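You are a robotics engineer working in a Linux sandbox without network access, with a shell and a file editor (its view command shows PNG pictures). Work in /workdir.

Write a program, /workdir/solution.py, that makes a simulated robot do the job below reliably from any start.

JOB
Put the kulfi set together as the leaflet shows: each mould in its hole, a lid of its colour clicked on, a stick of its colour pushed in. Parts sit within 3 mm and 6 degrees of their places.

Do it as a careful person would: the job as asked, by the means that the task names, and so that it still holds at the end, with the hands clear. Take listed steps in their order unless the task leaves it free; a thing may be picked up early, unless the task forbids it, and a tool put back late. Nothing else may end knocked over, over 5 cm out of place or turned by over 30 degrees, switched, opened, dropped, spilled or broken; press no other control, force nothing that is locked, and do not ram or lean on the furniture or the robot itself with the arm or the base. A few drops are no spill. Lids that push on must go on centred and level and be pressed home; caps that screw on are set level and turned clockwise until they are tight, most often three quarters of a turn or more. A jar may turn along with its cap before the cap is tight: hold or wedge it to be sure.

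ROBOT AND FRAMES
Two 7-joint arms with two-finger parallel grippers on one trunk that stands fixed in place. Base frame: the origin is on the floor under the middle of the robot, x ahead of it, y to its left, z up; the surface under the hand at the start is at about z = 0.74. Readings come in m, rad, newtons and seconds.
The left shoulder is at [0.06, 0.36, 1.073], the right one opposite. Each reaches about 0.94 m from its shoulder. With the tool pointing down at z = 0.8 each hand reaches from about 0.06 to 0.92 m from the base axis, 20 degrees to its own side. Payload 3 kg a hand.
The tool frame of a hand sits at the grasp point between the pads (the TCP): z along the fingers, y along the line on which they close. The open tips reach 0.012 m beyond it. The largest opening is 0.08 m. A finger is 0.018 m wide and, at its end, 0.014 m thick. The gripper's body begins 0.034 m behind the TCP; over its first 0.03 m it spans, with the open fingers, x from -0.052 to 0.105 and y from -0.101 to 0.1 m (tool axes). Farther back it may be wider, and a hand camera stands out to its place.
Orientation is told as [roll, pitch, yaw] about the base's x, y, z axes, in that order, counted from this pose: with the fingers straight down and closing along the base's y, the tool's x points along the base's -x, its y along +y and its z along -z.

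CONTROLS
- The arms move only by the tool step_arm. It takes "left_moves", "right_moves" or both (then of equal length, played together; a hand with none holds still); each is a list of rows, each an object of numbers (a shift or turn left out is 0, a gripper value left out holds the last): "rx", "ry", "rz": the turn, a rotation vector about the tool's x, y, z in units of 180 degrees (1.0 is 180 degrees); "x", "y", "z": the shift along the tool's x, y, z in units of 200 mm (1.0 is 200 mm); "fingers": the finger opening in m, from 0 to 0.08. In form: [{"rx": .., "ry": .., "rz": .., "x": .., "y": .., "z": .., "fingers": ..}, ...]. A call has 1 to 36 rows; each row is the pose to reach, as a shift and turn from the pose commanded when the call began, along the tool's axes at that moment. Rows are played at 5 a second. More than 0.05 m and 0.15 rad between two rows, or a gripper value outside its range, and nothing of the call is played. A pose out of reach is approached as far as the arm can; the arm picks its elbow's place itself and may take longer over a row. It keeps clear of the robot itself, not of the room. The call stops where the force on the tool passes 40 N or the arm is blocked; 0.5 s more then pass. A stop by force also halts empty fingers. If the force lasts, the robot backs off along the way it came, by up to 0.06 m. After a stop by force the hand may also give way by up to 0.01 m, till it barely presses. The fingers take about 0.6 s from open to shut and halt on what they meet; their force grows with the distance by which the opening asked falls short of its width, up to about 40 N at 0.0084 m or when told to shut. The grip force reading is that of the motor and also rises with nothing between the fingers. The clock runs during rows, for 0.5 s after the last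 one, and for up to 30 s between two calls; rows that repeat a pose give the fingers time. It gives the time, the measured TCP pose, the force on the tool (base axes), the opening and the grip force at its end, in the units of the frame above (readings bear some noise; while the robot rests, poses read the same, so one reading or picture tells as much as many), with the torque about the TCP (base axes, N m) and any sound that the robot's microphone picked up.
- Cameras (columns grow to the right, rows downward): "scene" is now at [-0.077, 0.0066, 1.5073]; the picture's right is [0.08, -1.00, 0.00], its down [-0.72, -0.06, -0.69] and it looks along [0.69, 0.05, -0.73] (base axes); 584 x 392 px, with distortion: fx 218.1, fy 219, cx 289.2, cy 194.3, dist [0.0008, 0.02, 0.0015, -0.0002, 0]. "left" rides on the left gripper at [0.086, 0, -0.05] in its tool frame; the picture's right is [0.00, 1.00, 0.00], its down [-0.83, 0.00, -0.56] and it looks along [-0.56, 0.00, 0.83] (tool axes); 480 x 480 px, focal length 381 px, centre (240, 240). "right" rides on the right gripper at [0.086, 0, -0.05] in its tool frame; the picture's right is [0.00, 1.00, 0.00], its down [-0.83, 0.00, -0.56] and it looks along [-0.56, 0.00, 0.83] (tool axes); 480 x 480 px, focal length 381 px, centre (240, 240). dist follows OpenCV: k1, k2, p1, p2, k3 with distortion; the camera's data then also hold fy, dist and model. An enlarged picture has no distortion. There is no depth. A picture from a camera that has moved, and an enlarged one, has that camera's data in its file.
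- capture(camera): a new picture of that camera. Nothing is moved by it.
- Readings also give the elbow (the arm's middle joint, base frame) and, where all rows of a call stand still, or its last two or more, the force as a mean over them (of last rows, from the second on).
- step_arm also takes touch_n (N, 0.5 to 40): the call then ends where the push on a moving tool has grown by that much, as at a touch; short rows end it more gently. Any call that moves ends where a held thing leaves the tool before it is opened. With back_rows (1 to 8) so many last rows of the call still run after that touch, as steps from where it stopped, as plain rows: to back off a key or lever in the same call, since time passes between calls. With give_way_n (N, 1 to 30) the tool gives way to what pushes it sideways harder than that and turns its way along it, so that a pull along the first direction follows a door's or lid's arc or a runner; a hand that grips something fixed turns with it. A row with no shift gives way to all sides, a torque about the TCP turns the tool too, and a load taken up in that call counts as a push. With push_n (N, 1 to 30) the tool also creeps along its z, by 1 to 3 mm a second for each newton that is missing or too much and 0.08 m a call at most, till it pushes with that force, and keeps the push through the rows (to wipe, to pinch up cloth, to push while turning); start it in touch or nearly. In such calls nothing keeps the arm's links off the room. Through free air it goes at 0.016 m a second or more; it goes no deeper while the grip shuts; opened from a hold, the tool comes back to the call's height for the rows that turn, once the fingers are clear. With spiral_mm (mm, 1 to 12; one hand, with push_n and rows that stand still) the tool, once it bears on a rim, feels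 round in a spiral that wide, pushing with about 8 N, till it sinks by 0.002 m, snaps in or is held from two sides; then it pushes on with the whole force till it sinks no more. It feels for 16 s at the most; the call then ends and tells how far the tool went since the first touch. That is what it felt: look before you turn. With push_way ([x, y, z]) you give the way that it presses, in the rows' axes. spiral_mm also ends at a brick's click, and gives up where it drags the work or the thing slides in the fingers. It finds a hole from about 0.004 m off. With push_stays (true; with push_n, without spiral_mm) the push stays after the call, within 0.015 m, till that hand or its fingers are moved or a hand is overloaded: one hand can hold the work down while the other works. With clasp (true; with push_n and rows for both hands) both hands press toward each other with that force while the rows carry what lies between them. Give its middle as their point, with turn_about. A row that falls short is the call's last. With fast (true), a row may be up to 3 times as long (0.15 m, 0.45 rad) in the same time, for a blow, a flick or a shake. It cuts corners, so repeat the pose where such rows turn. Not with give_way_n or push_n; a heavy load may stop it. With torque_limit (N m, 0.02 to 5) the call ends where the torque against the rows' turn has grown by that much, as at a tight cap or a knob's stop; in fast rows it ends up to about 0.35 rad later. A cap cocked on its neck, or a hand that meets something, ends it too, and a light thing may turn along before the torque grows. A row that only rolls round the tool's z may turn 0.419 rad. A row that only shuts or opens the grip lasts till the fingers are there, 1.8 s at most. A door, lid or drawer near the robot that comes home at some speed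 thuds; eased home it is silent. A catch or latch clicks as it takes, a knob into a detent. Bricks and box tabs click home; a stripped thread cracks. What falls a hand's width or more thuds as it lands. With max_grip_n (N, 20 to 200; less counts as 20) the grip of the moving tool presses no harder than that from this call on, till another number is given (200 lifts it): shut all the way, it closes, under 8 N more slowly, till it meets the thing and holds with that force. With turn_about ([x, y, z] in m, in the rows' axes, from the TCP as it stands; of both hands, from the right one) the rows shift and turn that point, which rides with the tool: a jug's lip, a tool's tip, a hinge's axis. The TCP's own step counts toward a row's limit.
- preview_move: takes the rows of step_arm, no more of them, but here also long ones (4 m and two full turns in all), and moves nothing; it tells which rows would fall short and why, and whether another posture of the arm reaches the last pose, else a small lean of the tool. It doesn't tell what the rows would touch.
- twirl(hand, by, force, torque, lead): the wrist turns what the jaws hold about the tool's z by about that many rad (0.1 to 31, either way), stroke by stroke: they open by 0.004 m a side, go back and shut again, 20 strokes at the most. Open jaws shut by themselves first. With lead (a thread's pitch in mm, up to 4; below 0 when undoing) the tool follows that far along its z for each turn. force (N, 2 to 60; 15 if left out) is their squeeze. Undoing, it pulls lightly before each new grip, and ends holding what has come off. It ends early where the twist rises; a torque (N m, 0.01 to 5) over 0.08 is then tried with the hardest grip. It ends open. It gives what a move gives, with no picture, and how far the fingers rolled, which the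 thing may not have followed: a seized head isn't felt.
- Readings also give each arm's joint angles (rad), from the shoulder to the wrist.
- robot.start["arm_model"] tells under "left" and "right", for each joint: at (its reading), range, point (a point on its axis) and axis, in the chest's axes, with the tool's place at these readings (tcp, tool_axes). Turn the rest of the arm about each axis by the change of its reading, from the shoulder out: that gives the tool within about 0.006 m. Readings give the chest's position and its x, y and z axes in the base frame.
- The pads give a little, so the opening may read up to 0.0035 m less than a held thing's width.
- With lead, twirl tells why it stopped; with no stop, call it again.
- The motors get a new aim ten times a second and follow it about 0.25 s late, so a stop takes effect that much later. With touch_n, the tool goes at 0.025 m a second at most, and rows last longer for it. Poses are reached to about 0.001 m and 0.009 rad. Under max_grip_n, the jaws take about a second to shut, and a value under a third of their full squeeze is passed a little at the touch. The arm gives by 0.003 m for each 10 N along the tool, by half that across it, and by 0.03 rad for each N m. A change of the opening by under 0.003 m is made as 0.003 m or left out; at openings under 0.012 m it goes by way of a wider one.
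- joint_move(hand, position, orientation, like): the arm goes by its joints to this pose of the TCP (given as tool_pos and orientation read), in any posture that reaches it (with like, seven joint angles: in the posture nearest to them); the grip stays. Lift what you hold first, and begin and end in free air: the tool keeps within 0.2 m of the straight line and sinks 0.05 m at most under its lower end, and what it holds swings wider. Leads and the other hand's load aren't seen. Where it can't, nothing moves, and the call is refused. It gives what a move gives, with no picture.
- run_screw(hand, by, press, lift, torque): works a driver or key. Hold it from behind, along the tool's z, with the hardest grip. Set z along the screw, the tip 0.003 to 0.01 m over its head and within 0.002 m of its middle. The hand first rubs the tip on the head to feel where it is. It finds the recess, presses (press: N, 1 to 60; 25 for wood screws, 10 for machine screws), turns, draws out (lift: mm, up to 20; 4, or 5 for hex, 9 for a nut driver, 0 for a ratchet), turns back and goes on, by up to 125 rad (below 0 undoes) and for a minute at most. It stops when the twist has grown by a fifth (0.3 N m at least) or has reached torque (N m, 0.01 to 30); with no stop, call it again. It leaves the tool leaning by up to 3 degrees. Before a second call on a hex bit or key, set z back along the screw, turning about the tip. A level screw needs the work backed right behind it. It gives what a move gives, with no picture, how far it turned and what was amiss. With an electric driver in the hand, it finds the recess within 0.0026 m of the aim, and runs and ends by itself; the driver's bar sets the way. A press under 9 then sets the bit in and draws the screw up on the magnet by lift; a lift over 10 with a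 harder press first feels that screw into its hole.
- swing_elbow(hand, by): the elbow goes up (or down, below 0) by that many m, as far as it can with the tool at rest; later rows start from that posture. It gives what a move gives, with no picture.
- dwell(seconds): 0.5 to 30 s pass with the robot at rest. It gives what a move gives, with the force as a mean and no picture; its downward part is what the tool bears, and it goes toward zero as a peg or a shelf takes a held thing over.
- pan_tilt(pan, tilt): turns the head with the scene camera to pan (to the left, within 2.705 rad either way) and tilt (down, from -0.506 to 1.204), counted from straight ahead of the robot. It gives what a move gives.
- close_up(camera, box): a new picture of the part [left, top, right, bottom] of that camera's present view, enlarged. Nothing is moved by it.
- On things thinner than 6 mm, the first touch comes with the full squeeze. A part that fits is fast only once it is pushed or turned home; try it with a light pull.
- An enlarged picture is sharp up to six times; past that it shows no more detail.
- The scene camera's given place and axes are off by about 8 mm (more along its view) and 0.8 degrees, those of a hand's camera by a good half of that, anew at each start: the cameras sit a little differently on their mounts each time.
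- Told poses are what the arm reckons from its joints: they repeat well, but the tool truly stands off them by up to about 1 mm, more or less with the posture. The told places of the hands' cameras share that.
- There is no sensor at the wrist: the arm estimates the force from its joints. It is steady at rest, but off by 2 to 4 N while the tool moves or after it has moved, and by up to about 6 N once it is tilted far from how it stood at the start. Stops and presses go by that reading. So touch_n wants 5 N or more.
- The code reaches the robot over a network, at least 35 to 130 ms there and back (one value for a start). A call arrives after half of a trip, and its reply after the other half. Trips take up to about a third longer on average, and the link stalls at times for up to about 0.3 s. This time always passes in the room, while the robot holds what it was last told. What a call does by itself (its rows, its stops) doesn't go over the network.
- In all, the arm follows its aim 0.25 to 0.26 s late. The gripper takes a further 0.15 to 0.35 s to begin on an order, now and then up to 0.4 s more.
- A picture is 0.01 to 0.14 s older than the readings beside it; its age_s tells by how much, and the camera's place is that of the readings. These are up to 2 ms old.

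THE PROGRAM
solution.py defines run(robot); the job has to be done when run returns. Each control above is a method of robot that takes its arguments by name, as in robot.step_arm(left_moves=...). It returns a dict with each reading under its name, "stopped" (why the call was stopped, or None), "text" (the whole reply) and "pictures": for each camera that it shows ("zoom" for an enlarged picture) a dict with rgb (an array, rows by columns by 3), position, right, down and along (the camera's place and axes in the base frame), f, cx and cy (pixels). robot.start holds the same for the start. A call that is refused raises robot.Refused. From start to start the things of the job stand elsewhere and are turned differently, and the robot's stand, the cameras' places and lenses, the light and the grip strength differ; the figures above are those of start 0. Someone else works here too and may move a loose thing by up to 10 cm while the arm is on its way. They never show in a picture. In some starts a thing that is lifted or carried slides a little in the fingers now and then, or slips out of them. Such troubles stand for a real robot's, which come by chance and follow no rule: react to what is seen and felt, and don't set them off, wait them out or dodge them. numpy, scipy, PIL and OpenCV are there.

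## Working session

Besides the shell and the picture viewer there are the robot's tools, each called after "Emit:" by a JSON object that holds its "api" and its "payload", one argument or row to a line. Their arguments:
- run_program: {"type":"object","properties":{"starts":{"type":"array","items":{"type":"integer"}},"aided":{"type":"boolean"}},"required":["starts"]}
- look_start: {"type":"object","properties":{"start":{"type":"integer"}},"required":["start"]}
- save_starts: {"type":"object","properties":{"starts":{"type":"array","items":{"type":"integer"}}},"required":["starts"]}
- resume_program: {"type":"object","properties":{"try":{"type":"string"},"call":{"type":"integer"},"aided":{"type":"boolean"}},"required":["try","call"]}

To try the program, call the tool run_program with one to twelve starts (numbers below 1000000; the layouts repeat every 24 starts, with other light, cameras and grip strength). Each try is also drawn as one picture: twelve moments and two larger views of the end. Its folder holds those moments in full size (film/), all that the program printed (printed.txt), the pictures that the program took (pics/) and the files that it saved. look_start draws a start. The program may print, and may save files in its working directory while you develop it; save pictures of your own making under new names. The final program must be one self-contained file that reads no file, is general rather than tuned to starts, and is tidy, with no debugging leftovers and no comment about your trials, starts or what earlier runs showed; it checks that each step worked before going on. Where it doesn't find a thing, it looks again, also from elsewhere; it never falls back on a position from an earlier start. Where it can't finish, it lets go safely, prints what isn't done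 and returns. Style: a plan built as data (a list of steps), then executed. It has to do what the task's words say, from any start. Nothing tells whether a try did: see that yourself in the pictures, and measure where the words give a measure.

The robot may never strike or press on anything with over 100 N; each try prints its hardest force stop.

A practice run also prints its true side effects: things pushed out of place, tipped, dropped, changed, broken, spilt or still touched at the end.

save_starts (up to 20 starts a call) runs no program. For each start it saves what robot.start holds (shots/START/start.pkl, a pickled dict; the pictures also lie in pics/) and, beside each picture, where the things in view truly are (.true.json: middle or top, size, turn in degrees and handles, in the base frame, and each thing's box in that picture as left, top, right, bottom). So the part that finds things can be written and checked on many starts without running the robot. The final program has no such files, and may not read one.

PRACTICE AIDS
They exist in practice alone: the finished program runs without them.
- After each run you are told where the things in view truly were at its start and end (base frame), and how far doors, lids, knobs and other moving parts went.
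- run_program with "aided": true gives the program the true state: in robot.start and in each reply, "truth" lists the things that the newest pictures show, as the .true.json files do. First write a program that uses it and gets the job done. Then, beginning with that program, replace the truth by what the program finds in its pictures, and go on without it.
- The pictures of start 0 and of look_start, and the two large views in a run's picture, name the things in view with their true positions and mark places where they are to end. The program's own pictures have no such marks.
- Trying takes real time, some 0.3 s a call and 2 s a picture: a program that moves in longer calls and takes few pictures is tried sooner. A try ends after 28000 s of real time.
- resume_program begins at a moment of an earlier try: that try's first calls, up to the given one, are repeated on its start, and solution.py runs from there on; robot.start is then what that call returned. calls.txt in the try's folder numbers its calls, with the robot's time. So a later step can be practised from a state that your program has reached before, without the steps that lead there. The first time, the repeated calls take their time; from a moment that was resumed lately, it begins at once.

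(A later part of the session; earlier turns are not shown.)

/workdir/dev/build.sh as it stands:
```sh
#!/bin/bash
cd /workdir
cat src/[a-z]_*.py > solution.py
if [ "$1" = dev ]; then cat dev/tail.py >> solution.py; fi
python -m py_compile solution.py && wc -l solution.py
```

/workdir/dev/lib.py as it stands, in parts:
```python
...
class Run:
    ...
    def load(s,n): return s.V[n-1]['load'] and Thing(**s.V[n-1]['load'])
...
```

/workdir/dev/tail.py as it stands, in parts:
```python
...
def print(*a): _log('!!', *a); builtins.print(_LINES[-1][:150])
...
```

```bash
cd /workdir && sed -n 1,60p runs/024_start20/log.txt | cut -c1-200
```

```text
[612s p12] FIND ALL
[612s p12]    found; weak [] missing [] home 11
[612s p12] LEARNT ['red', 'yellow', 'green', 'blue', 'pink', 'purple'] [[-4.4, 1.7, 16.1, -2.4, 3.5, -1.3], [-0.9, 1.7, -4.8, 2.5, 3.4, 0.5]]
[612s p12]    sup [0.93, 0.76, 0.0, 0.86, 0.91, 0.73, 0.86, 0.79, 0.86, 0.0, 0.0, 0.0, 0.0, 0.0, 0.0, 0.0, 0.0, 0.0, 0.0, 0.0, 0.83]
[612s p12] PICK blue lid right cost 0.60 w 50 at [775.1 -95.9 740. ] lean 0 yaw 110 tilt 20
[624s p13] !! fit the blue lid: the blue lid lies the other way up
[624s p13] PICK blue lid right cost 1.23 w 50 at [771.7 -96.4 758. ] lean 180 yaw 100 tilt 32
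[629s p14]    sight blue lid sup 0.94 shift [-0.1 -0.   0.4] 
[634s p15]    sight blue lid sup 0.87 shift [-0.4  0.4 -0.1] 
[636s p16]    sight blue lid sup 0.92 shift [0.2 0.6 0.1] 
[640s p17]    load sup 0.91 moved 1.5 foot [-5.4  0.4  2.7] axis [30.4  0. ] 
[640s p17]  PUT cost 7.77 [ 635.8 -251.1  764.9] lean 90 yaw 100 tilt -58
[647s p18]    load sup 0.93 moved 0.3 foot [-5.1  0.3  2.7] axis [30.7  0.1] 
[658s p18]    stop touch 7.0 heard None z 0.7690 F [-2.7, -2.3, 1.2] gap 0.0494
[661s p19]    sight blue lid sup 0.91 shift [ 2.4 -0.3 -1.9] 
[661s p19] PICK blue lid right cost 2.14 w 50 at [ 638.2 -251.4  763.1] lean 90 yaw -80 tilt -55
[673s p20]    sight blue lid sup 0.91 shift [0.1 1.4 1.2] 
[678s p21]    sight blue lid sup 0.93 shift [-0.1 -1.3 -0.6] 
[680s p22]    sight blue lid sup 0.80 shift [0.4 0.1 1.2] 
[684s p23]    load sup 0.90 moved 2.2 foot [ 2.5  0.3 10.9] axis [-31.7  -0.2] 
[684s p23]  INSERT cost 1.17 [639.5  78.  820. ] yaw 70 tilt 34
[692s p24]    load sup 0.89 moved 0.5 foot [ 2.1  0.4 11.1] axis [-31.6  -0.3] 
[692s p24]    seat off [-0.6  0.7 -0.1] 
[700s p25]    stop touch 7.0 heard None z 0.8360 F [0.7, 0.4, 1.9] gap 0.049
[700s p25]    servo hover [ 0.3 -0.3  0.4] end [0.4 0.6]
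[702s p26]    load sup 0.94 moved 0.1 foot [ 2.1  0.3 11.2] axis [-23.6   0.4] 
[702s p26]    seat off [ 0.2  0.8 -0.1] 
[702s p26]  INSERT cost 0.51 [639.5  78.  820. ] yaw 70 tilt 24
[705s p27]    load sup 0.94 moved 0.0 foot [ 2.1  0.3 11.2] axis [-23.6   0.5] 
[705s p27]    seat off [ 0.1  0.7 -0.3] 
[714s p28]    stop touch 7.0 heard None z 0.8312 F [-1.1, -1.4, 4.1] gap 0.049
[714s p28]    servo hover [-0.2  0.6 -0.9] end [0.5 0.4]
[717s p28]    stop touch 26 heard snap z 0.8265 F [0.1, 0.6, 1.0] gap 0.0486
[720s p29]    seated sup 0.84 [-0.5 -0.7  0.4] lean 0.3
[720s p29] PICK green stick right cost 0.00 w 13 at [545.   35.6 745. ] lean 2 yaw 80 tilt -0
[722s p30]    sight green stick sup 0.85 shift [-0.4 -0.4 -0.8] err[-0.1 -0.7 -0.7]
[725s p31]    sight green stick sup 0.89 shift [ 0.1 -0.3 -0.4] err[ 0.  -0.4 -1.1]
[728s p32]    sight green stick sup 0.91 shift [-0.2 -1.1  1.3] err[-0.3 -1.8  0.3]
[732s p33]    load sup 0.91 moved 1.2 foot [-1.8 -0.  75.3] axis [1.3 0.3] err[-1.1 -0.7  0.4]
[732s p33]  INSERT cost 0.00 [752.3 -30.5 780. ] yaw 70 tilt -1
[735s p34]    load sup 0.91 moved 0.3 foot [-2.1 -0.2 75.4] axis [1.5 0.4] err[-0.9 -1.3  0.1]
[735s p34]    seat off [ 0.7 -0.   0.2] 
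[744s p35]    stop touch 7.0 heard None z 0.8553 F [0.6, -0.3, 1.7] gap 0.0124
[744s p35]    servo hover [ 0.3  0.5 -0.5] end [0.7 0.9]
[746s p35]    stop touch 14 heard None z 0.8554 F [-0.3, 0.9, 3.4] gap 0.0124
[749s p36]    seated sup 0.79 [-0.1 -0.1  0.5] lean 0.5
[749s p36] PICK yellow stick left cost 0.00 w 13 at [558.2 215.9 745. ] lean 2 yaw -60 tilt -0
[759s p37]    sight yellow stick sup 0.87 shift [-0.5  0.7  0.9] err[-1.5  1.1  0.9]
[761s p38]    sight yellow stick sup 0.92 shift [-0.  -0.6 -0.3] err[-1.4  0.5  0.6]
[764s p39]    sight yellow stick sup 0.92 shift [0. 0. 0.] err[-1.4  0.5  0.6]
[767s p40]    load sup 0.92 moved 2.5 foot [ 0.7  0.8 75.6] axis [-0.7 -0.6] err[-1.3 -0.   0.3]
[767s p40]  INSERT cost 0.00 [728.8  35.4 780. ] yaw -70 tilt 1
[771s p41]    load sup 0.92 moved 0.1 foot [ 0.7  0.7 75.7] axis [-0.7 -0.5] err[-0.9 -0.1 -0.1]
[771s p41]    seat off [0.5 1.2 0. ] 
[780s p42]    stop touch 7.0 heard None z 0.8563 F [1.0, -0.5, 1.4] gap 0.0124
[780s p42]    servo hover [-0.1  0.7  0. ] end [ 0.6 -1.1]
[782s p42]    stop touch 14 heard None z 0.8561 F [1.1, 0.0, 2.7] gap 0.0122
[785s p43]    seated sup 0.84 [-0.1 -0.2  1.8] lean 0.7
[785s p43] PICK red stick left cost 0.00 w 13 at [548.4  80.6 745. ] lean 2 yaw -80 tilt -0
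[788s p44]    sight red stick sup 0.85 shift [-1.8 -0.7 -1.6] err[-0.7 -0.8 -1.7]
```

View /workdir/runs/024_start20/film.png

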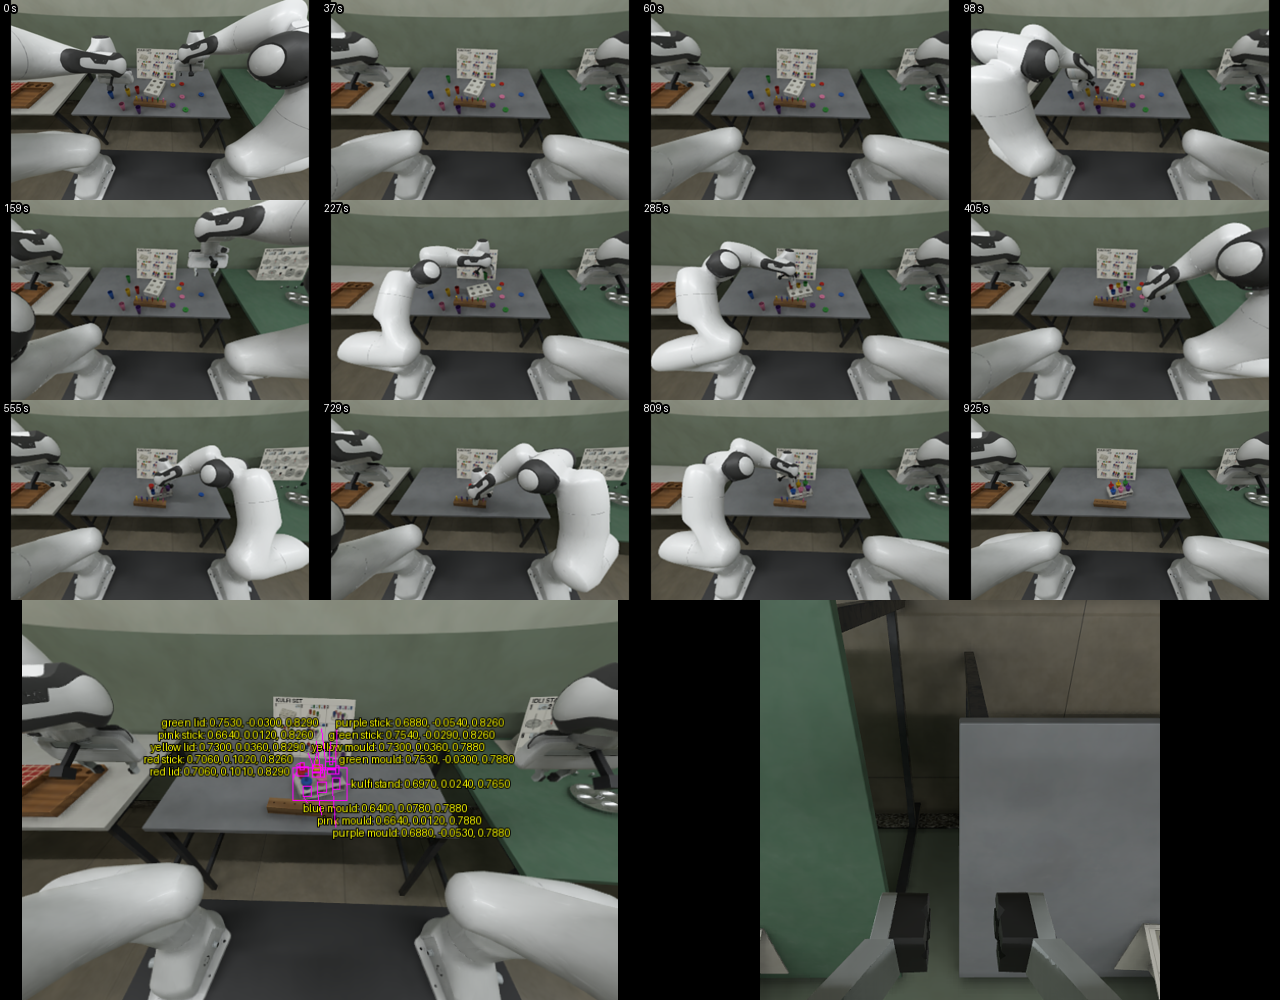

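```bash
cd /workdir && ls runs/024_start20 runs/024_start20/film; ls start0/pics shots 2>/dev/null | head -40; python3 -c "
import json;d=json.load(open('start0/pics/000_scene.json'));print(str(d)[:1500])"; ls shots/*/pics | head
```

```text
runs/024_start20:
calls.txt
film
film.png
log.txt
pics
printed.txt
solution.py
things.pkl
views.pkl

runs/024_start20/film:
00_0s.png
01_37s.png
02_60s.png
03_98s.png
04_159s.png
05_227s.png
06_285s.png
07_405s.png
08_555s.png
09_729s.png
10_809s.png
11_925s.png
shots:
0
1
10
11
12
13
14
15
16
17
18
19
2
20
21
22
23
3
4
5
6
7
8
9

start0/pics:
000_left.json
000_left.png
000_right.json
000_right.png
000_scene.json
000_scene.png
{'position': [-0.077, 0.0066, 1.5073], 'right': [0.0765, -0.9971, 0.0], 'down': [-0.7234, -0.0555, -0.6882], 'along': [0.6861, 0.0526, -0.7256], 'f': 218.1, 'cx': 289.2, 'cy': 194.3, 'fy': 219.0, 'dist': [0.0008, 0.02, 0.0015, -0.0002, 0], 'model': 'radial', 'age_s': 0.02}
shots/0/pics:
000_left.json
000_left.png
000_left.true.json
000_right.json
000_right.png
000_right.true.json
000_scene.json
000_scene.png
000_scene.true.json
```

Emit:
{"api": "look_start", "payload": {
  "start": 20
}}

```text
clock: 0.0
left_tool_pos: [0.4396, 0.2706, 1.046]
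left_orientation: [0.0, 0.0, 0.0]
left_contact_force: [0.0, 0.0, 0.0]
left_ft_torque: [0.0, 0.0, 0.0]
left_finger_gap: 0.08
left_finger_force: 0.1
left_joint angles: [0.101, -0.459, 0.126, 2.602, 0.066, 0.997, 0.178]
left_elbow: [-0.0069, 0.3571, 1.393]
right_tool_pos: [0.6218, -0.182, 1.014]
right_orientation: [0.0, 0.0, 0.0]
right_contact_force: [0.0, 0.0, 0.0]
right_ft_torque: [0.0, 0.0, 0.0]
right_finger_gap: 0.08
right_finger_force: 0.0
right_joint angles: [0.208, 0.18, 0.103, 1.99, -0.023, 0.972, 0.323]
right_elbow: [0.1931, -0.323, 1.369]
chest position: [-0.0001, 0.0, 1.0729]
chest axes: [[1.0, 0.0, 0.0], [0.0, 1.0, 0.0], [0.0, 0.0, 1.0]]
head pan, tilt: [0.03, 0.822]
pictures: runs/025_start20/pics/000_scene.png, runs/025_start20/pics/000_right.png, runs/025_start20/pics/000_left.png
```

```bash
cd /workdir && python3 -c "
import cv2,numpy as np
a=[cv2.imread(f'runs/025_start20/pics/000_{n}.png') for n in ('left','right')]
s=cv2.imread('runs/025_start20/pics/000_scene.png'); print(s.shape,a[0].shape)
f=cv2.imread('runs/024_start20/film.png')[690:860,130:540]
cv2.imwrite('dev/v.png',np.vstack([cv2.resize(np.hstack(a),(1640,820)),cv2.resize(f,None,fx=4,fy=4,interpolation=cv2.INTER_CUBIC)]))"; python3 -c "
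import json;d=json.load(open('/workdir/shots/20/pics/000_right.true.json'));print(json.dumps(d)[:1800])"
```

```text
(392, 584, 3) (480, 480, 3)
{"time_s": 0.0, "things": [{"name": "kulfi stand", "centre": [0.742, 0.069, 0.765], "size": [0.216, 0.14, 0.05], "yaw": 160.0, "tilt": 0, "foot_top_z": [0.74, 0.79], "box": [372, 141, 480, 344]}, {"name": "red mould", "centre": [0.688, 0.232, 0.78], "size": [0.042, 0.042, 0.08], "yaw": 34.0, "tilt": 0, "foot_top_z": [0.74, 0.82]}, {"name": "red stick", "centre": [0.548, 0.08, 0.791], "size": [0.013, 0.013, 0.092], "yaw": -95.0, "tilt": 2, "foot_top_z": [0.745, 0.837]}, {"name": "yellow mould", "centre": [0.655, 0.312, 0.78], "size": [0.042, 0.042, 0.08], "yaw": -161.0, "tilt": 0, "foot_top_z": [0.74, 0.82]}, {"name": "yellow stick", "centre": [0.559, 0.214, 0.791], "size": [0.013, 0.013, 0.092], "yaw": -95.0, "tilt": 2, "foot_top_z": [0.745, 0.837]}, {"name": "green mould", "centre": [0.851, 0.351, 0.78], "size": [0.042, 0.042, 0.08], "yaw": 137.0, "tilt": 0, "foot_top_z": [0.74, 0.82]}, {"name": "green stick", "centre": [0.544, 0.035, 0.791], "size": [0.013, 0.013, 0.092], "yaw": -95.0, "tilt": 2, "foot_top_z": [0.745, 0.837]}, {"name": "blue mould", "centre": [0.62, 0.46, 0.78], "size": [0.042, 0.042, 0.08], "yaw": 83.0, "tilt": 0, "foot_top_z": [0.74, 0.82]}, {"name": "blue stick", "centre": [0.552, 0.124, 0.791], "size": [0.013, 0.013, 0.092], "yaw": -95.0, "tilt": 2, "foot_top_z": [0.745, 0.837]}, {"name": "pink mould", "centre": [0.489, 0.323, 0.78], "size": [0.042, 0.042, 0.08], "yaw": 179.0, "tilt": 0, "foot_top_z": [0.74, 0.82]}, {"name": "pink stick", "centre": [0.541, -0.01, 0.791], "size": [0.013, 0.013, 0.092], "yaw": -95.0, "tilt": 2, "foot_top_z": [0.745, 0.837]}, {"name": "purple mould", "centre": [0.459, 0.185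, 0.78], "size": [0.042, 0.042, 0.08], "yaw": -148.0, "tilt": 0, "foot_top_z": [0.74, 0.82]}, {"name": "purple stick", "centre": [0.555, 0.169, 0.
```

View /workdir/dev/v.png

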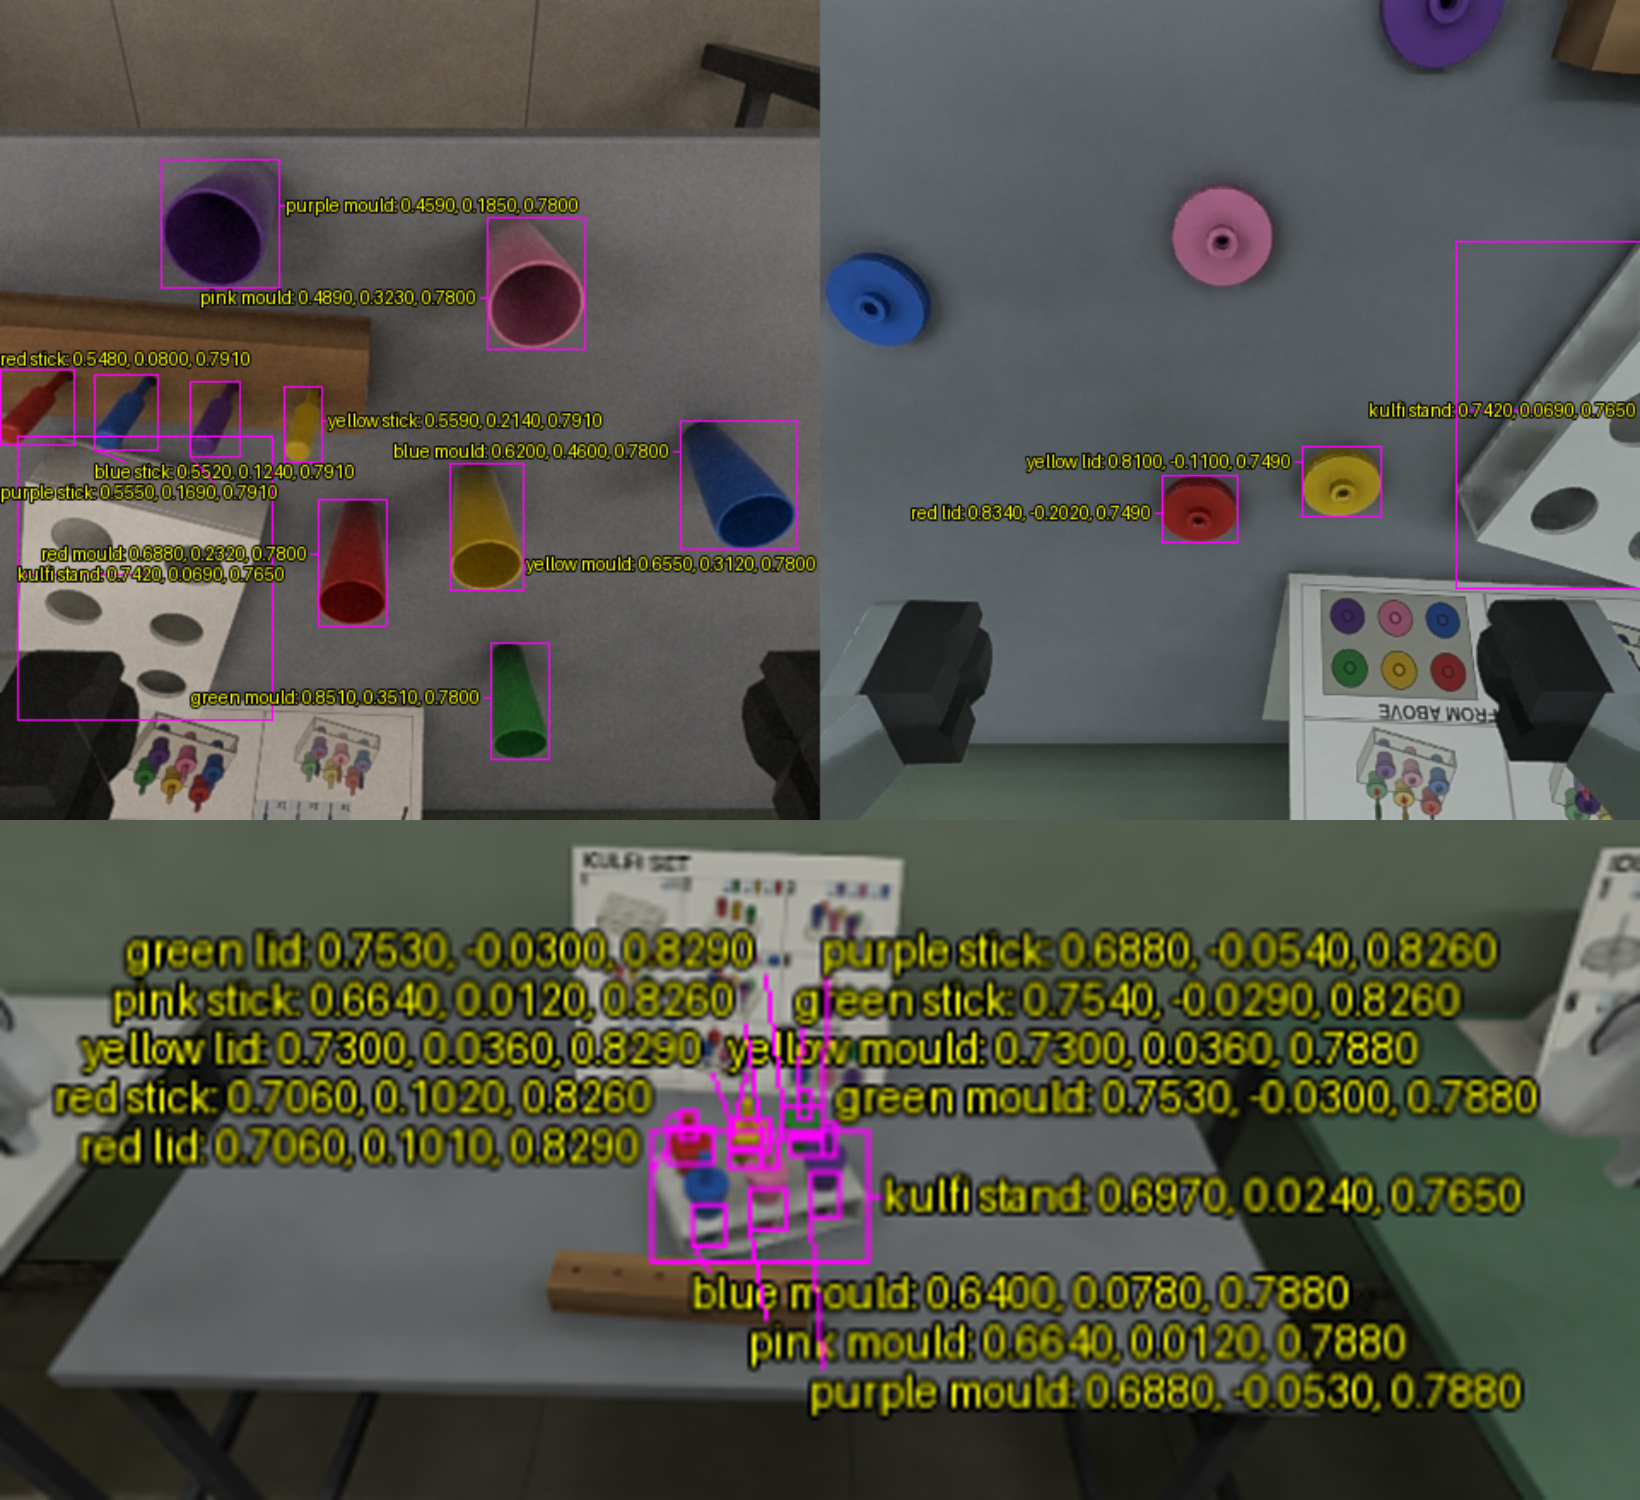

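```bash
cd /workdir && dev/build.sh dev
```

```text
1866 solution.py
```

Emit:
{"api": "run_program", "payload": {
  "starts": [28,35,36,25,24,27,40,45],
  "aided": true
}}

```text
start 28: the program ran to its end; ended at 828 s after 470 calls; force stops 0; side effects: none; picture: runs/026_start28/film.png
truly, at the start (base frame, m): kulfi stand middle [0.705, 0.05, 0.765], turned -90.0 degrees; red mould middle [0.796, 0.372, 0.78], turned -68.0 degrees; red stick middle [0.531, 0.009, 0.791], turned -109.0 degrees; yellow mould middle [0.668, 0.274, 0.78], turned -4.0 degrees; yellow stick middle [0.576, 0.136, 0.791], turned -109.0 degrees; green mould middle [0.653, 0.432, 0.78], turned -40.0 degrees; green stick middle [0.517, -0.034, 0.791], turned -109.0 degrees; blue mould middle [0.546, 0.369, 0.78], turned -64.0 degrees; blue stick middle [0.546, 0.051, 0.791], turned -109.0 degrees; pink mould middle [0.91, 0.275, 0.78], turned 68.0 degrees; pink stick middle [0.502, -0.076, 0.791], turned -109.0 degrees; purple mould middle [0.51, 0.261, 0.78], turned 171.0 degrees; purple stick middle [0.561, 0.094, 0.791], turned -109.0 degrees; red lid middle [0.737, -0.137, 0.749], turned -47.0 degrees; yellow lid middle [0.539, -0.293, 0.749], turned -8.0 degrees; green lid middle [0.52, -0.184, 0.749], turned -142.0 degrees
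truly, at the end (base frame, m): kulfi stand middle [0.675, 0.021, 0.765], turned -100.0 degrees; red mould middle [0.722, 0.083, 0.788], turned -97.0 degrees; red stick middle [0.722, 0.083, 0.826], turned -99.0 degrees; yellow mould middle [0.709, 0.014, 0.788], turned -24.0 degrees; yellow stick middle [0.71, 0.013, 0.826], turned -111.0 degrees; green mould middle [0.697, -0.053, 0.788], turned -80.0 degrees; green stick middle [0.698, -0.053, 0.826], turned -119.0 degrees; blue mould middle [0.654, 0.096, 0.788], turned -83.0 degrees; blue stick middle [0.654, 0.096, 0.826], turned -109.0 degrees; pink mould middle [0.64, 0.027, 0.788], turned -25.0 degrees; pink stick middle [0.64, 0.026, 0.826], turned -88.0 degrees; purple mould middle [0.629, -0.042, 0.788], turned 170.0 degrees; purple stick middle [0.629, -0.041, 0.826], turned -118.0 degrees; red lid middle [0.722, 0.083, 0.829], turned -89.0 degrees; yellow lid middle [0.709, 0.014, 0.829], turned -17.0 degrees; green lid middle [0.697, -0.053, 0.829], turned -93.0 degrees
[211s p43] !! fit the red mould: the red mould is not where it was
[828s p175] !! The kulfi set is put together.
[828s p175] !! END cpu 109 home 18

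start 35: the program ran to its end; ended at 861 s after 489 calls; force stops 0; side effects: none; picture: runs/026_start35/film.png
truly, at the start (base frame, m): kulfi stand middle [0.803, -0.051, 0.765], turned 24.0 degrees; red mould middle [0.636, 0.276, 0.78], turned -92.0 degrees; red stick middle [0.605, 0.049, 0.791], turned -87.0 degrees; yellow mould middle [0.72, 0.212, 0.78], turned -124.0 degrees; yellow stick middle [0.598, 0.184, 0.791], turned -87.0 degrees; green mould middle [0.912, 0.355, 0.78], turned 117.0 degrees; green stick middle [0.608, 0.004, 0.791], turned -87.0 degrees; blue mould middle [0.717, 0.314, 0.78], turned -88.0 degrees; blue stick middle [0.603, 0.094, 0.791], turned -87.0 degrees; pink mould middle [0.688, 0.128, 0.78], turned -130.0 degrees; pink stick middle [0.61, -0.041, 0.791], turned -87.0 degrees; purple mould middle [0.807, 0.22, 0.78], turned 32.0 degrees; purple stick middle [0.601, 0.139, 0.791], turned -87.0 degrees; red lid middle [0.606, -0.397, 0.749], turned 50.0 degrees; yellow lid middle [0.692, -0.375, 0.749], turned 50.0 degrees; green lid middle [0.899, 0.103, 0.749], turned 79.0 degrees
truly, at the end (base frame, m): kulfi stand middle [0.729, -0.021, 0.765], turned 93.0 degrees; red mould middle [0.761, 0.051, 0.788], turned -112.0 degrees; red stick middle [0.762, 0.051, 0.826], turned -87.0 degrees; yellow mould middle [0.764, -0.02, 0.788], turned -123.0 degrees; yellow stick middle [0.765, -0.02, 0.826], turned -107.0 degrees; green mould middle [0.767, -0.089, 0.788], turned 67.0 degrees; green stick middle [0.767, -0.089, 0.826], turned -97.0 degrees; blue mould middle [0.691, 0.047, 0.788], turned -89.0 degrees; blue stick middle [0.692, 0.047, 0.826], turned -87.0 degrees; pink mould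 middle [0.695, -0.022, 0.788], turned -39.0 degrees; pink stick middle [0.695, -0.023, 0.826], turned -87.0 degrees; purple mould middle [0.698, -0.093, 0.788], turned 44.0 degrees; purple stick middle [0.699, -0.092, 0.826], turned -107.0 degrees; red lid middle [0.761, 0.051, 0.829], turned 72.0 degrees; yellow lid middle [0.764, -0.02, 0.829], turned 61.0 degrees; green lid middle [0.767, -0.089, 0.829], turned 49.0 degrees
[247s p50] !! fit the purple mould: the purple mould is not where it was
[861s p180] !! The kulfi set is put together.
[861s p180] !! END cpu 108 home 18

start 36: the program ran to its end; ended at 1157 s after 625 calls; force stops 0; side effects: none; picture: runs/026_start36/film.png
truly, at the start (base frame, m): kulfi stand middle [0.784, 0.089, 0.765], turned -78.0 degrees; red mould middle [0.794, 0.295, 0.78], turned 37.0 degrees; red stick middle [0.508, 0.142, 0.791], turned -83.0 degrees; yellow mould middle [0.52, 0.356, 0.78], turned 19.0 degrees; yellow stick middle [0.492, 0.276, 0.791], turned -83.0 degrees; green mould middle [0.684, 0.356, 0.78], turned 111.0 degrees; green stick middle [0.514, 0.097, 0.791], turned -83.0 degrees; blue mould middle [0.656, 0.457, 0.78], turned -139.0 degrees; blue stick middle [0.503, 0.187, 0.791], turned -83.0 degrees; pink mould middle [0.628, 0.238, 0.78], turned 13.0 degrees; pink stick middle [0.52, 0.053, 0.791], turned -83.0 degrees; purple mould middle [0.766, 0.492, 0.78], turned 66.0 degrees; purple stick middle [0.497, 0.231, 0.791], turned -83.0 degrees; red lid middle [0.639, -0.153, 0.749], turned -111.0 degrees; yellow lid middle [0.551, -0.284, 0.749], turned 6.0 degrees; green lid middle [0.548, -0.15, 0.749], turned 151.0 degrees
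truly, at the end (base frame, m): kulfi stand middle [0.707, -0.01, 0.765], turned -104.0 degrees; red mould middle [0.758, 0.049, 0.788], turned 22.0 degrees; red stick middle [0.508, 0.142, 0.791], turned -83.0 degrees; yellow mould middle [0.74, -0.019, 0.788], turned -10.0 degrees; yellow stick middle [0.492, 0.276, 0.791], turned -83.0 degrees; green mould middle [0.724, -0.086, 0.788], turned 107.0 degrees; green stick middle [0.514, 0.097, 0.791], turned -83.0 degrees; blue mould middle [0.69, 0.066, 0.788], turned -166.0 degrees; blue stick middle [0.503, 0.187, 0.791], turned -83.0 degrees; pink mould middle [0.673, -0.002, 0.788], turned 5.0 degrees; pink stick middle [0.52, 0.053, 0.791], turned -83.0 degrees; purple mould middle [0.656, -0.069, 0.788], turned 50.0 degrees; purple stick middle [0.497, 0.231, 0.791], turned -83.0 degrees; red lid middle [0.758, 0.049, 0.829], turned -157.0 degrees; yellow lid middle [0.74, -0.019, 0.829], turned 67.0 degrees; green lid middle [0.724, -0.086, 0.829], turned 78.0 degrees
[559s p114] !! fit the blue lid: the right hand met something on its way down
[623s p128] !! fit the blue lid: the right hand met something on its way down
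[687s p142] !! fit the blue lid: the right hand met something on its way down
[751s p156] !! fit the blue lid: the right hand met something on its way down
[816s p170] !! fit the blue lid: the right hand met something on its way down
[887s p184] !! fit the blue lid: the right hand met something on its way down
[949s p198] !! fit the blue lid: the right hand met something on its way down
[1015s p212] !! fit the blue lid: the right hand met something on its way down
[1086s p226] !! fit the blue lid: the right hand met something on its way down
[1148s p240] !! fit the blue lid: the right hand met something on its way down
[1156s p240] !! Not done: fit the blue lid; fit the green stick; fit the yellow stick; fit the red stick; fit the purple stick; fit the pink stick; fi
[1156s p240] !! END cpu 135 home 11

start 25: the program ran to its end; ended at 774 s after 451 calls; force stops 0; side effects: none; picture: runs/026_start25/film.png
truly, at the start (base frame, m): kulfi stand middle [0.806, 0.02, 0.765], turned 165.0 degrees; red mould middle [0.67, 0.276, 0.78], turned -94.0 degrees; red stick middle [0.575, -0.042, 0.791], turned -98.0 degrees; yellow mould middle [0.649, 0.208, 0.78], turned -179.0 degrees; yellow stick middle [0.595, 0.091, 0.791], turned -98.0 degrees; green mould middle [0.765, 0.189, 0.78], turned 177.0 degrees; green stick middle [0.569, -0.087, 0.791], turned -98.0 degrees; blue mould middle [0.832, 0.336, 0.78], turned -3.0 degrees; blue stick middle [0.582, 0.002, 0.791], turned -98.0 degrees; pink mould middle [0.749, 0.368, 0.78], turned 34.0 degrees; pink stick middle [0.563, -0.131, 0.791], turned -98.0 degrees; purple mould middle [0.568, 0.277, 0.78], turned -96.0 degrees; purple stick middle [0.588, 0.047, 0.791], turned -98.0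 degrees; red lid middle [0.897, -0.198, 0.749], turned 156.0 degrees; yellow lid middle [0.928, -0.325, 0.749], turned 140.0 degrees; green lid middle [0.679, -0.141, 0.749], turned -96.0 degrees
truly, at the end (base frame, m): kulfi stand middle [0.701, 0.003, 0.765], turned -104.0 degrees; red mould middle [0.752, 0.062, 0.788], turned -111.0 degrees; red stick middle [0.753, 0.062, 0.826], turned -97.0 degrees; yellow mould middle [0.735, -0.006, 0.788], turned 170.0 degrees; yellow stick middle [0.735, -0.007, 0.826], turned -98.0 degrees; green mould middle [0.719, -0.073, 0.788], turned -164.0 degrees; green stick middle [0.719, -0.073, 0.826], turned -98.0 degrees; blue mould middle [0.684, 0.079, 0.788], turned -23.0 degrees; blue stick middle [0.685, 0.078, 0.826], turned -128.0 degrees; pink mould middle [0.667, 0.011, 0.788], turned 12.0 degrees; pink stick middle [0.667, 0.01, 0.826], turned -88.0 degrees; purple mould middle [0.65, -0.057, 0.788], turned -114.0 degrees; purple stick middle [0.651, -0.057, 0.826], turned -98.0 degrees; red lid middle [0.752, 0.062, 0.829], turned -175.0 degrees; yellow lid middle [0.735, -0.006, 0.829], turned 77.0 degrees; green lid middle [0.719, -0.073, 0.829], turned -147.0 degrees
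[774s p164] !! The kulfi set is put together.
[774s p164] !! END cpu 107 home 18

start 24: the program ran to its end; ended at 761 s after 437 calls; force stops 0; side effects: none; picture: runs/026_start24/film.png
truly, at the start (base frame, m): kulfi stand middle [0.727, 0.125, 0.765], turned 165.0 degrees; red mould middle [0.816, 0.292, 0.78], turned -116.0 degrees; red stick middle [0.501, 0.108, 0.791], turned -85.0 degrees; yellow mould middle [0.625, 0.464, 0.78], turned -18.0 degrees; yellow stick middle [0.49, 0.242, 0.791], turned -85.0 degrees; green mould middle [0.551, 0.482, 0.78], turned -22.0 degrees; green stick middle [0.504, 0.063, 0.791], turned -85.0 degrees; blue mould middle [0.726, 0.268, 0.78], turned 44.0 degrees; blue stick middle [0.497, 0.153, 0.791], turned -85.0 degrees; pink mould middle [0.567, 0.327, 0.78], turned 30.0 degrees; pink stick middle [0.508, 0.018, 0.791], turned -85.0 degrees; purple mould middle [0.778, 0.383, 0.78], turned -51.0 degrees; purple stick middle [0.493, 0.198, 0.791], turned -85.0 degrees; red lid middle [0.65, -0.173, 0.749], turned -175.0 degrees; yellow lid middle [0.502, -0.179, 0.749], turned -103.0 degrees; green lid middle [0.781, -0.273, 0.749], turned 92.0 degrees
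truly, at the end (base frame, m): kulfi stand middle [0.669, 0.065, 0.765], turned 126.0 degrees; red mould middle [0.656, 0.142, 0.788], turned -135.0 degrees; red stick middle [0.656, 0.142, 0.826], turned -85.0 degrees; yellow mould middle [0.698, 0.086, 0.788], turned -58.0 degrees; yellow stick middle [0.698, 0.085, 0.826], turned -97.0 degrees; green mould middle [0.738, 0.029, 0.788], turned -62.0 degrees; green stick middle [0.738, 0.029, 0.826], turned -77.0 degrees; blue mould middle [0.6, 0.101, 0.788], turned 4.0 degrees; blue stick middle [0.6, 0.101, 0.826], turned -84.0 degrees; pink mould middle [0.641, 0.045, 0.788], turned 10.0 degrees; pink stick middle [0.641, 0.044, 0.826], turned -76.0 degrees; purple mould middle [0.681, -0.012, 0.788], turned -102.0 degrees; purple stick middle [0.681, -0.013, 0.826], turned -115.0 degrees; red lid middle [0.656, 0.142, 0.829], turned -155.0 degrees; yellow lid middle [0.698, 0.086, 0.829], turned -102.0 degrees; green lid middle [0.738, 0.029, 0.829], turned 122.0 degrees
[761s p161] !! The kulfi set is put together.
[761s p161] !! END cpu 102 home 18

start 27: the program ran to its end; ended at 785 s after 459 calls; force stops 0; side effects: none; picture: runs/026_start27/film.png
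truly, at the start (base frame, m): kulfi stand middle [0.728, 0.043, 0.765], turned -23.0 degrees; red mould middle [0.721, 0.248, 0.78], turned -168.0 degrees; red stick middle [0.507, -0.035, 0.791], turned -98.0 degrees; yellow mould middle [0.643, 0.313, 0.78], turned -106.0 degrees; yellow stick middle [0.525, 0.099, 0.791], turned -98.0 degrees; green mould middle [0.847, 0.199, 0.78], turned -176.0 degrees; green stick middle [0.501, -0.08, 0.791], turned -98.0 degrees; blue mould middle [0.657, 0.448, 0.78], turned -99.0 degrees; blue stick middle [0.513, 0.009, 0.791], turned -98.0 degrees; pink mould middle [0.672, -0.131, 0.78], turned 97.0 degrees; pink stick middle [0.494, -0.124, 0.791], turned -98.0 degrees; purple mould middle [0.578, 0.193, 0.78], turned 86.0 degrees; purple stick middle [0.519, 0.054, 0.791], turned -98.0 degrees; red lid middle [0.848, -0.29, 0.749], turned 84.0 degrees; yellow lid middle [0.777, -0.143, 0.749], turned 131.0 degrees; green lid middle [0.609, -0.249, 0.749], turned 89.0 degrees
truly, at the end (base frame, m): kulfi stand middle [0.685, 0.044, 0.765], turned -63.0 degrees; red mould middle [0.683, 0.122, 0.788], turned 172.0 degrees; red stick middle [0.684, 0.122, 0.826], turned -78.0 degrees; yellow mould middle [0.715, 0.059, 0.788], turned -107.0 degrees; yellow stick middle [0.716, 0.059, 0.826], turned -97.0 degrees; green mould middle [0.748, -0.002, 0.788], turned 133.0 degrees; green stick middle [0.748, -0.002, 0.826], turned -78.0 degrees; blue mould middle [0.622, 0.091, 0.788], turned -160.0 degrees; blue stick middle [0.623, 0.09, 0.826], turned -89.0 degrees; pink mould middle [0.654, 0.028, 0.788], turned 107.0 degrees; pink stick middle [0.654, 0.027, 0.826], turned -78.0 degrees; purple mould middle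 [0.685, -0.035, 0.788], turned 65.0 degrees; purple stick middle [0.685, -0.035, 0.826], turned -98.0 degrees; red lid middle [0.683, 0.122, 0.829], turned 133.0 degrees; yellow lid middle [0.715, 0.059, 0.829], turned 126.0 degrees; green lid middle [0.748, -0.002, 0.829], turned 98.0 degrees
[166s p35] !! fit the yellow mould: the yellow mould is not where it was
[785s p172] !! The kulfi set is put together.
[785s p172] !! END cpu 108 home 18

start 40: the program ran to its end; ended at 1188 s after 686 calls; force stops 0; side effects: none; picture: runs/026_start40/film.png
truly, at the start (base frame, m): kulfi stand middle [0.805, 0.171, 0.765], turned -14.0 degrees; red mould middle [0.518, 0.199, 0.78], turned 55.0 degrees; red stick middle [0.602, 0.075, 0.791], turned -90.0 degrees; yellow mould middle [0.753, 0.448, 0.78], turned 176.0 degrees; yellow stick middle [0.601, 0.21, 0.791], turned -90.0 degrees; green mould middle [0.831, 0.359, 0.78], turned -44.0 degrees; green stick middle [0.602, 0.03, 0.791], turned -90.0 degrees; blue mould middle [0.623, 0.41, 0.78], turned 25.0 degrees; blue stick middle [0.602, 0.12, 0.791], turned -90.0 degrees; pink mould middle [0.938, 0.469, 0.78], turned 137.0 degrees; pink stick middle [0.602, -0.015, 0.791], turned -90.0 degrees; purple mould middle [0.727, 0.625, 0.78], turned -72.0 degrees; purple stick middle [0.601, 0.165, 0.791], turned -90.0 degrees; red lid middle [0.872, -0.263, 0.749], turned 156.0 degrees; yellow lid middle [0.639, -0.215, 0.749], turned 164.0 degrees; green lid middle [0.743, -0.02, 0.749], turned 50.0 degrees
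truly, at the end (base frame, m): kulfi stand middle [0.731, 0.02, 0.765], turned -84.0 degrees; red mould middle [0.758, 0.093, 0.788], turned 35.0 degrees; red stick middle [0.759, 0.093, 0.826], turned -88.0 degrees; yellow mould middle [0.766, 0.024, 0.788], turned 146.0 degrees; yellow stick middle [0.766, 0.023, 0.826], turned -100.0 degrees; green mould middle [0.773, -0.046, 0.788], turned -56.0 degrees; green stick middle [0.773, -0.046, 0.826], turned -100.0 degrees; blue mould middle [0.689, 0.085, 0.788], turned 17.0 degrees; blue stick middle [0.689, 0.085, 0.826], turned -90.0 degrees; pink mould middle [0.697, 0.017, 0.788], turned 97.0 degrees; pink stick middle [0.697, 0.016, 0.826], turned -79.0 degrees; purple mould middle [0.704, -0.053, 0.788], turned -93.0 degrees; purple stick middle [0.704, -0.053, 0.826], turned -98.0 degrees; red lid middle [0.758, 0.093, 0.829], turned -165.0 degrees; yellow lid middle [0.766, 0.024, 0.829], turned 164.0 degrees; green lid middle [0.773, -0.046, 0.829], turned 174.0 degrees
[124s p29] !! draw the stand into reach: the green lid slipped out of the fingers
[185s p47] !! SEARCH ('lid', 'green') ('sup 0.85 lean 0', array([ 530.8, -334.9,  756.2]), 'err[-0.2 -0.9  7.2]', 180)
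[467s p99] !! fit the green lid: the green lid lies the other way up
[490s p103] !! fit the green lid: found no way to bring the green lid to its seat
[556s p118] !! fit the green lid: the green lid is not where it was
[604s p131] !! fit the green lid: the green lid lies the other way up
[686s p148] !! fit the green lid: the left hand met something on its way down
[1188s p261] !! The kulfi set is put together.
[1188s p261] !! END cpu 158 home 18

start 45: the program ran to its end; ended at 874 s after 495 calls; force stops 0; side effects: none; picture: runs/026_start45/film.png
truly, at the start (base frame, m): kulfi stand middle [0.826, 0.119, 0.765], turned -6.0 degrees; red mould middle [0.601, 0.44, 0.78], turned 107.0 degrees; red stick middle [0.62, 0.192, 0.791], turned -87.0 degrees; yellow mould middle [0.785, 0.295, 0.78], turned 136.0 degrees; yellow stick middle [0.613, 0.326, 0.791], turned -87.0 degrees; green mould middle [0.678, 0.511, 0.78], turned 107.0 degrees; green stick middle [0.623, 0.147, 0.791], turned -87.0 degrees; blue mould middle [0.888, 0.278, 0.78], turned -178.0 degrees; blue stick middle [0.618, 0.237, 0.791], turned -87.0 degrees; pink mould middle [0.907, 0.416, 0.78], turned 166.0 degrees; pink stick middle [0.625, 0.102, 0.791], turned -87.0 degrees; purple mould middle [0.7, 0.432, 0.78], turned 159.0 degrees; purple stick middle [0.616, 0.282, 0.791], turned -87.0 degrees; red lid middle [0.647, -0.183, 0.749], turned 94.0 degrees; yellow lid middle [0.676, -0.084, 0.749], turned 68.0 degrees; green lid middle [0.64, 0.014, 0.749], turned 121.0 degrees
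truly, at the end (base frame, m): kulfi stand middle [0.708, -0.046, 0.765], turned 74.0 degrees; red mould middle [0.761, 0.012, 0.788], turned 77.0 degrees; red stick middle [0.762, 0.011, 0.826], turned -97.0 degrees; yellow mould middle [0.742, -0.056, 0.788], turned 126.0 degrees; yellow stick middle [0.743, -0.056, 0.826], turned -78.0 degrees; green mould middle [0.723, -0.122, 0.788], turned 98.0 degrees; green stick middle [0.724, -0.122, 0.826], turned -117.0 degrees; blue mould middle [0.694, 0.031, 0.788], turned 43.0 degrees; blue stick middle [0.695, 0.031, 0.826], turned -97.0 degrees; pink mould middle [0.675, -0.037, 0.788], turned 107.0 degrees; pink stick middle [0.675, -0.037, 0.826], turned -97.0 degrees; purple mould middle [0.656, -0.103, 0.788], turned 128.0 degrees; purple stick middle [0.656, -0.104, 0.826], turned -118.0 degrees; red lid middle [0.761, 0.012, 0.829], turned 44.0 degrees; yellow lid middle [0.742, -0.056, 0.829], turned 28.0 degrees; green lid middle [0.723, -0.122, 0.829], turned 73.0 degrees
[874s p179] !! The kulfi set is put together.
[874s p179] !! END cpu 119 home 18
```

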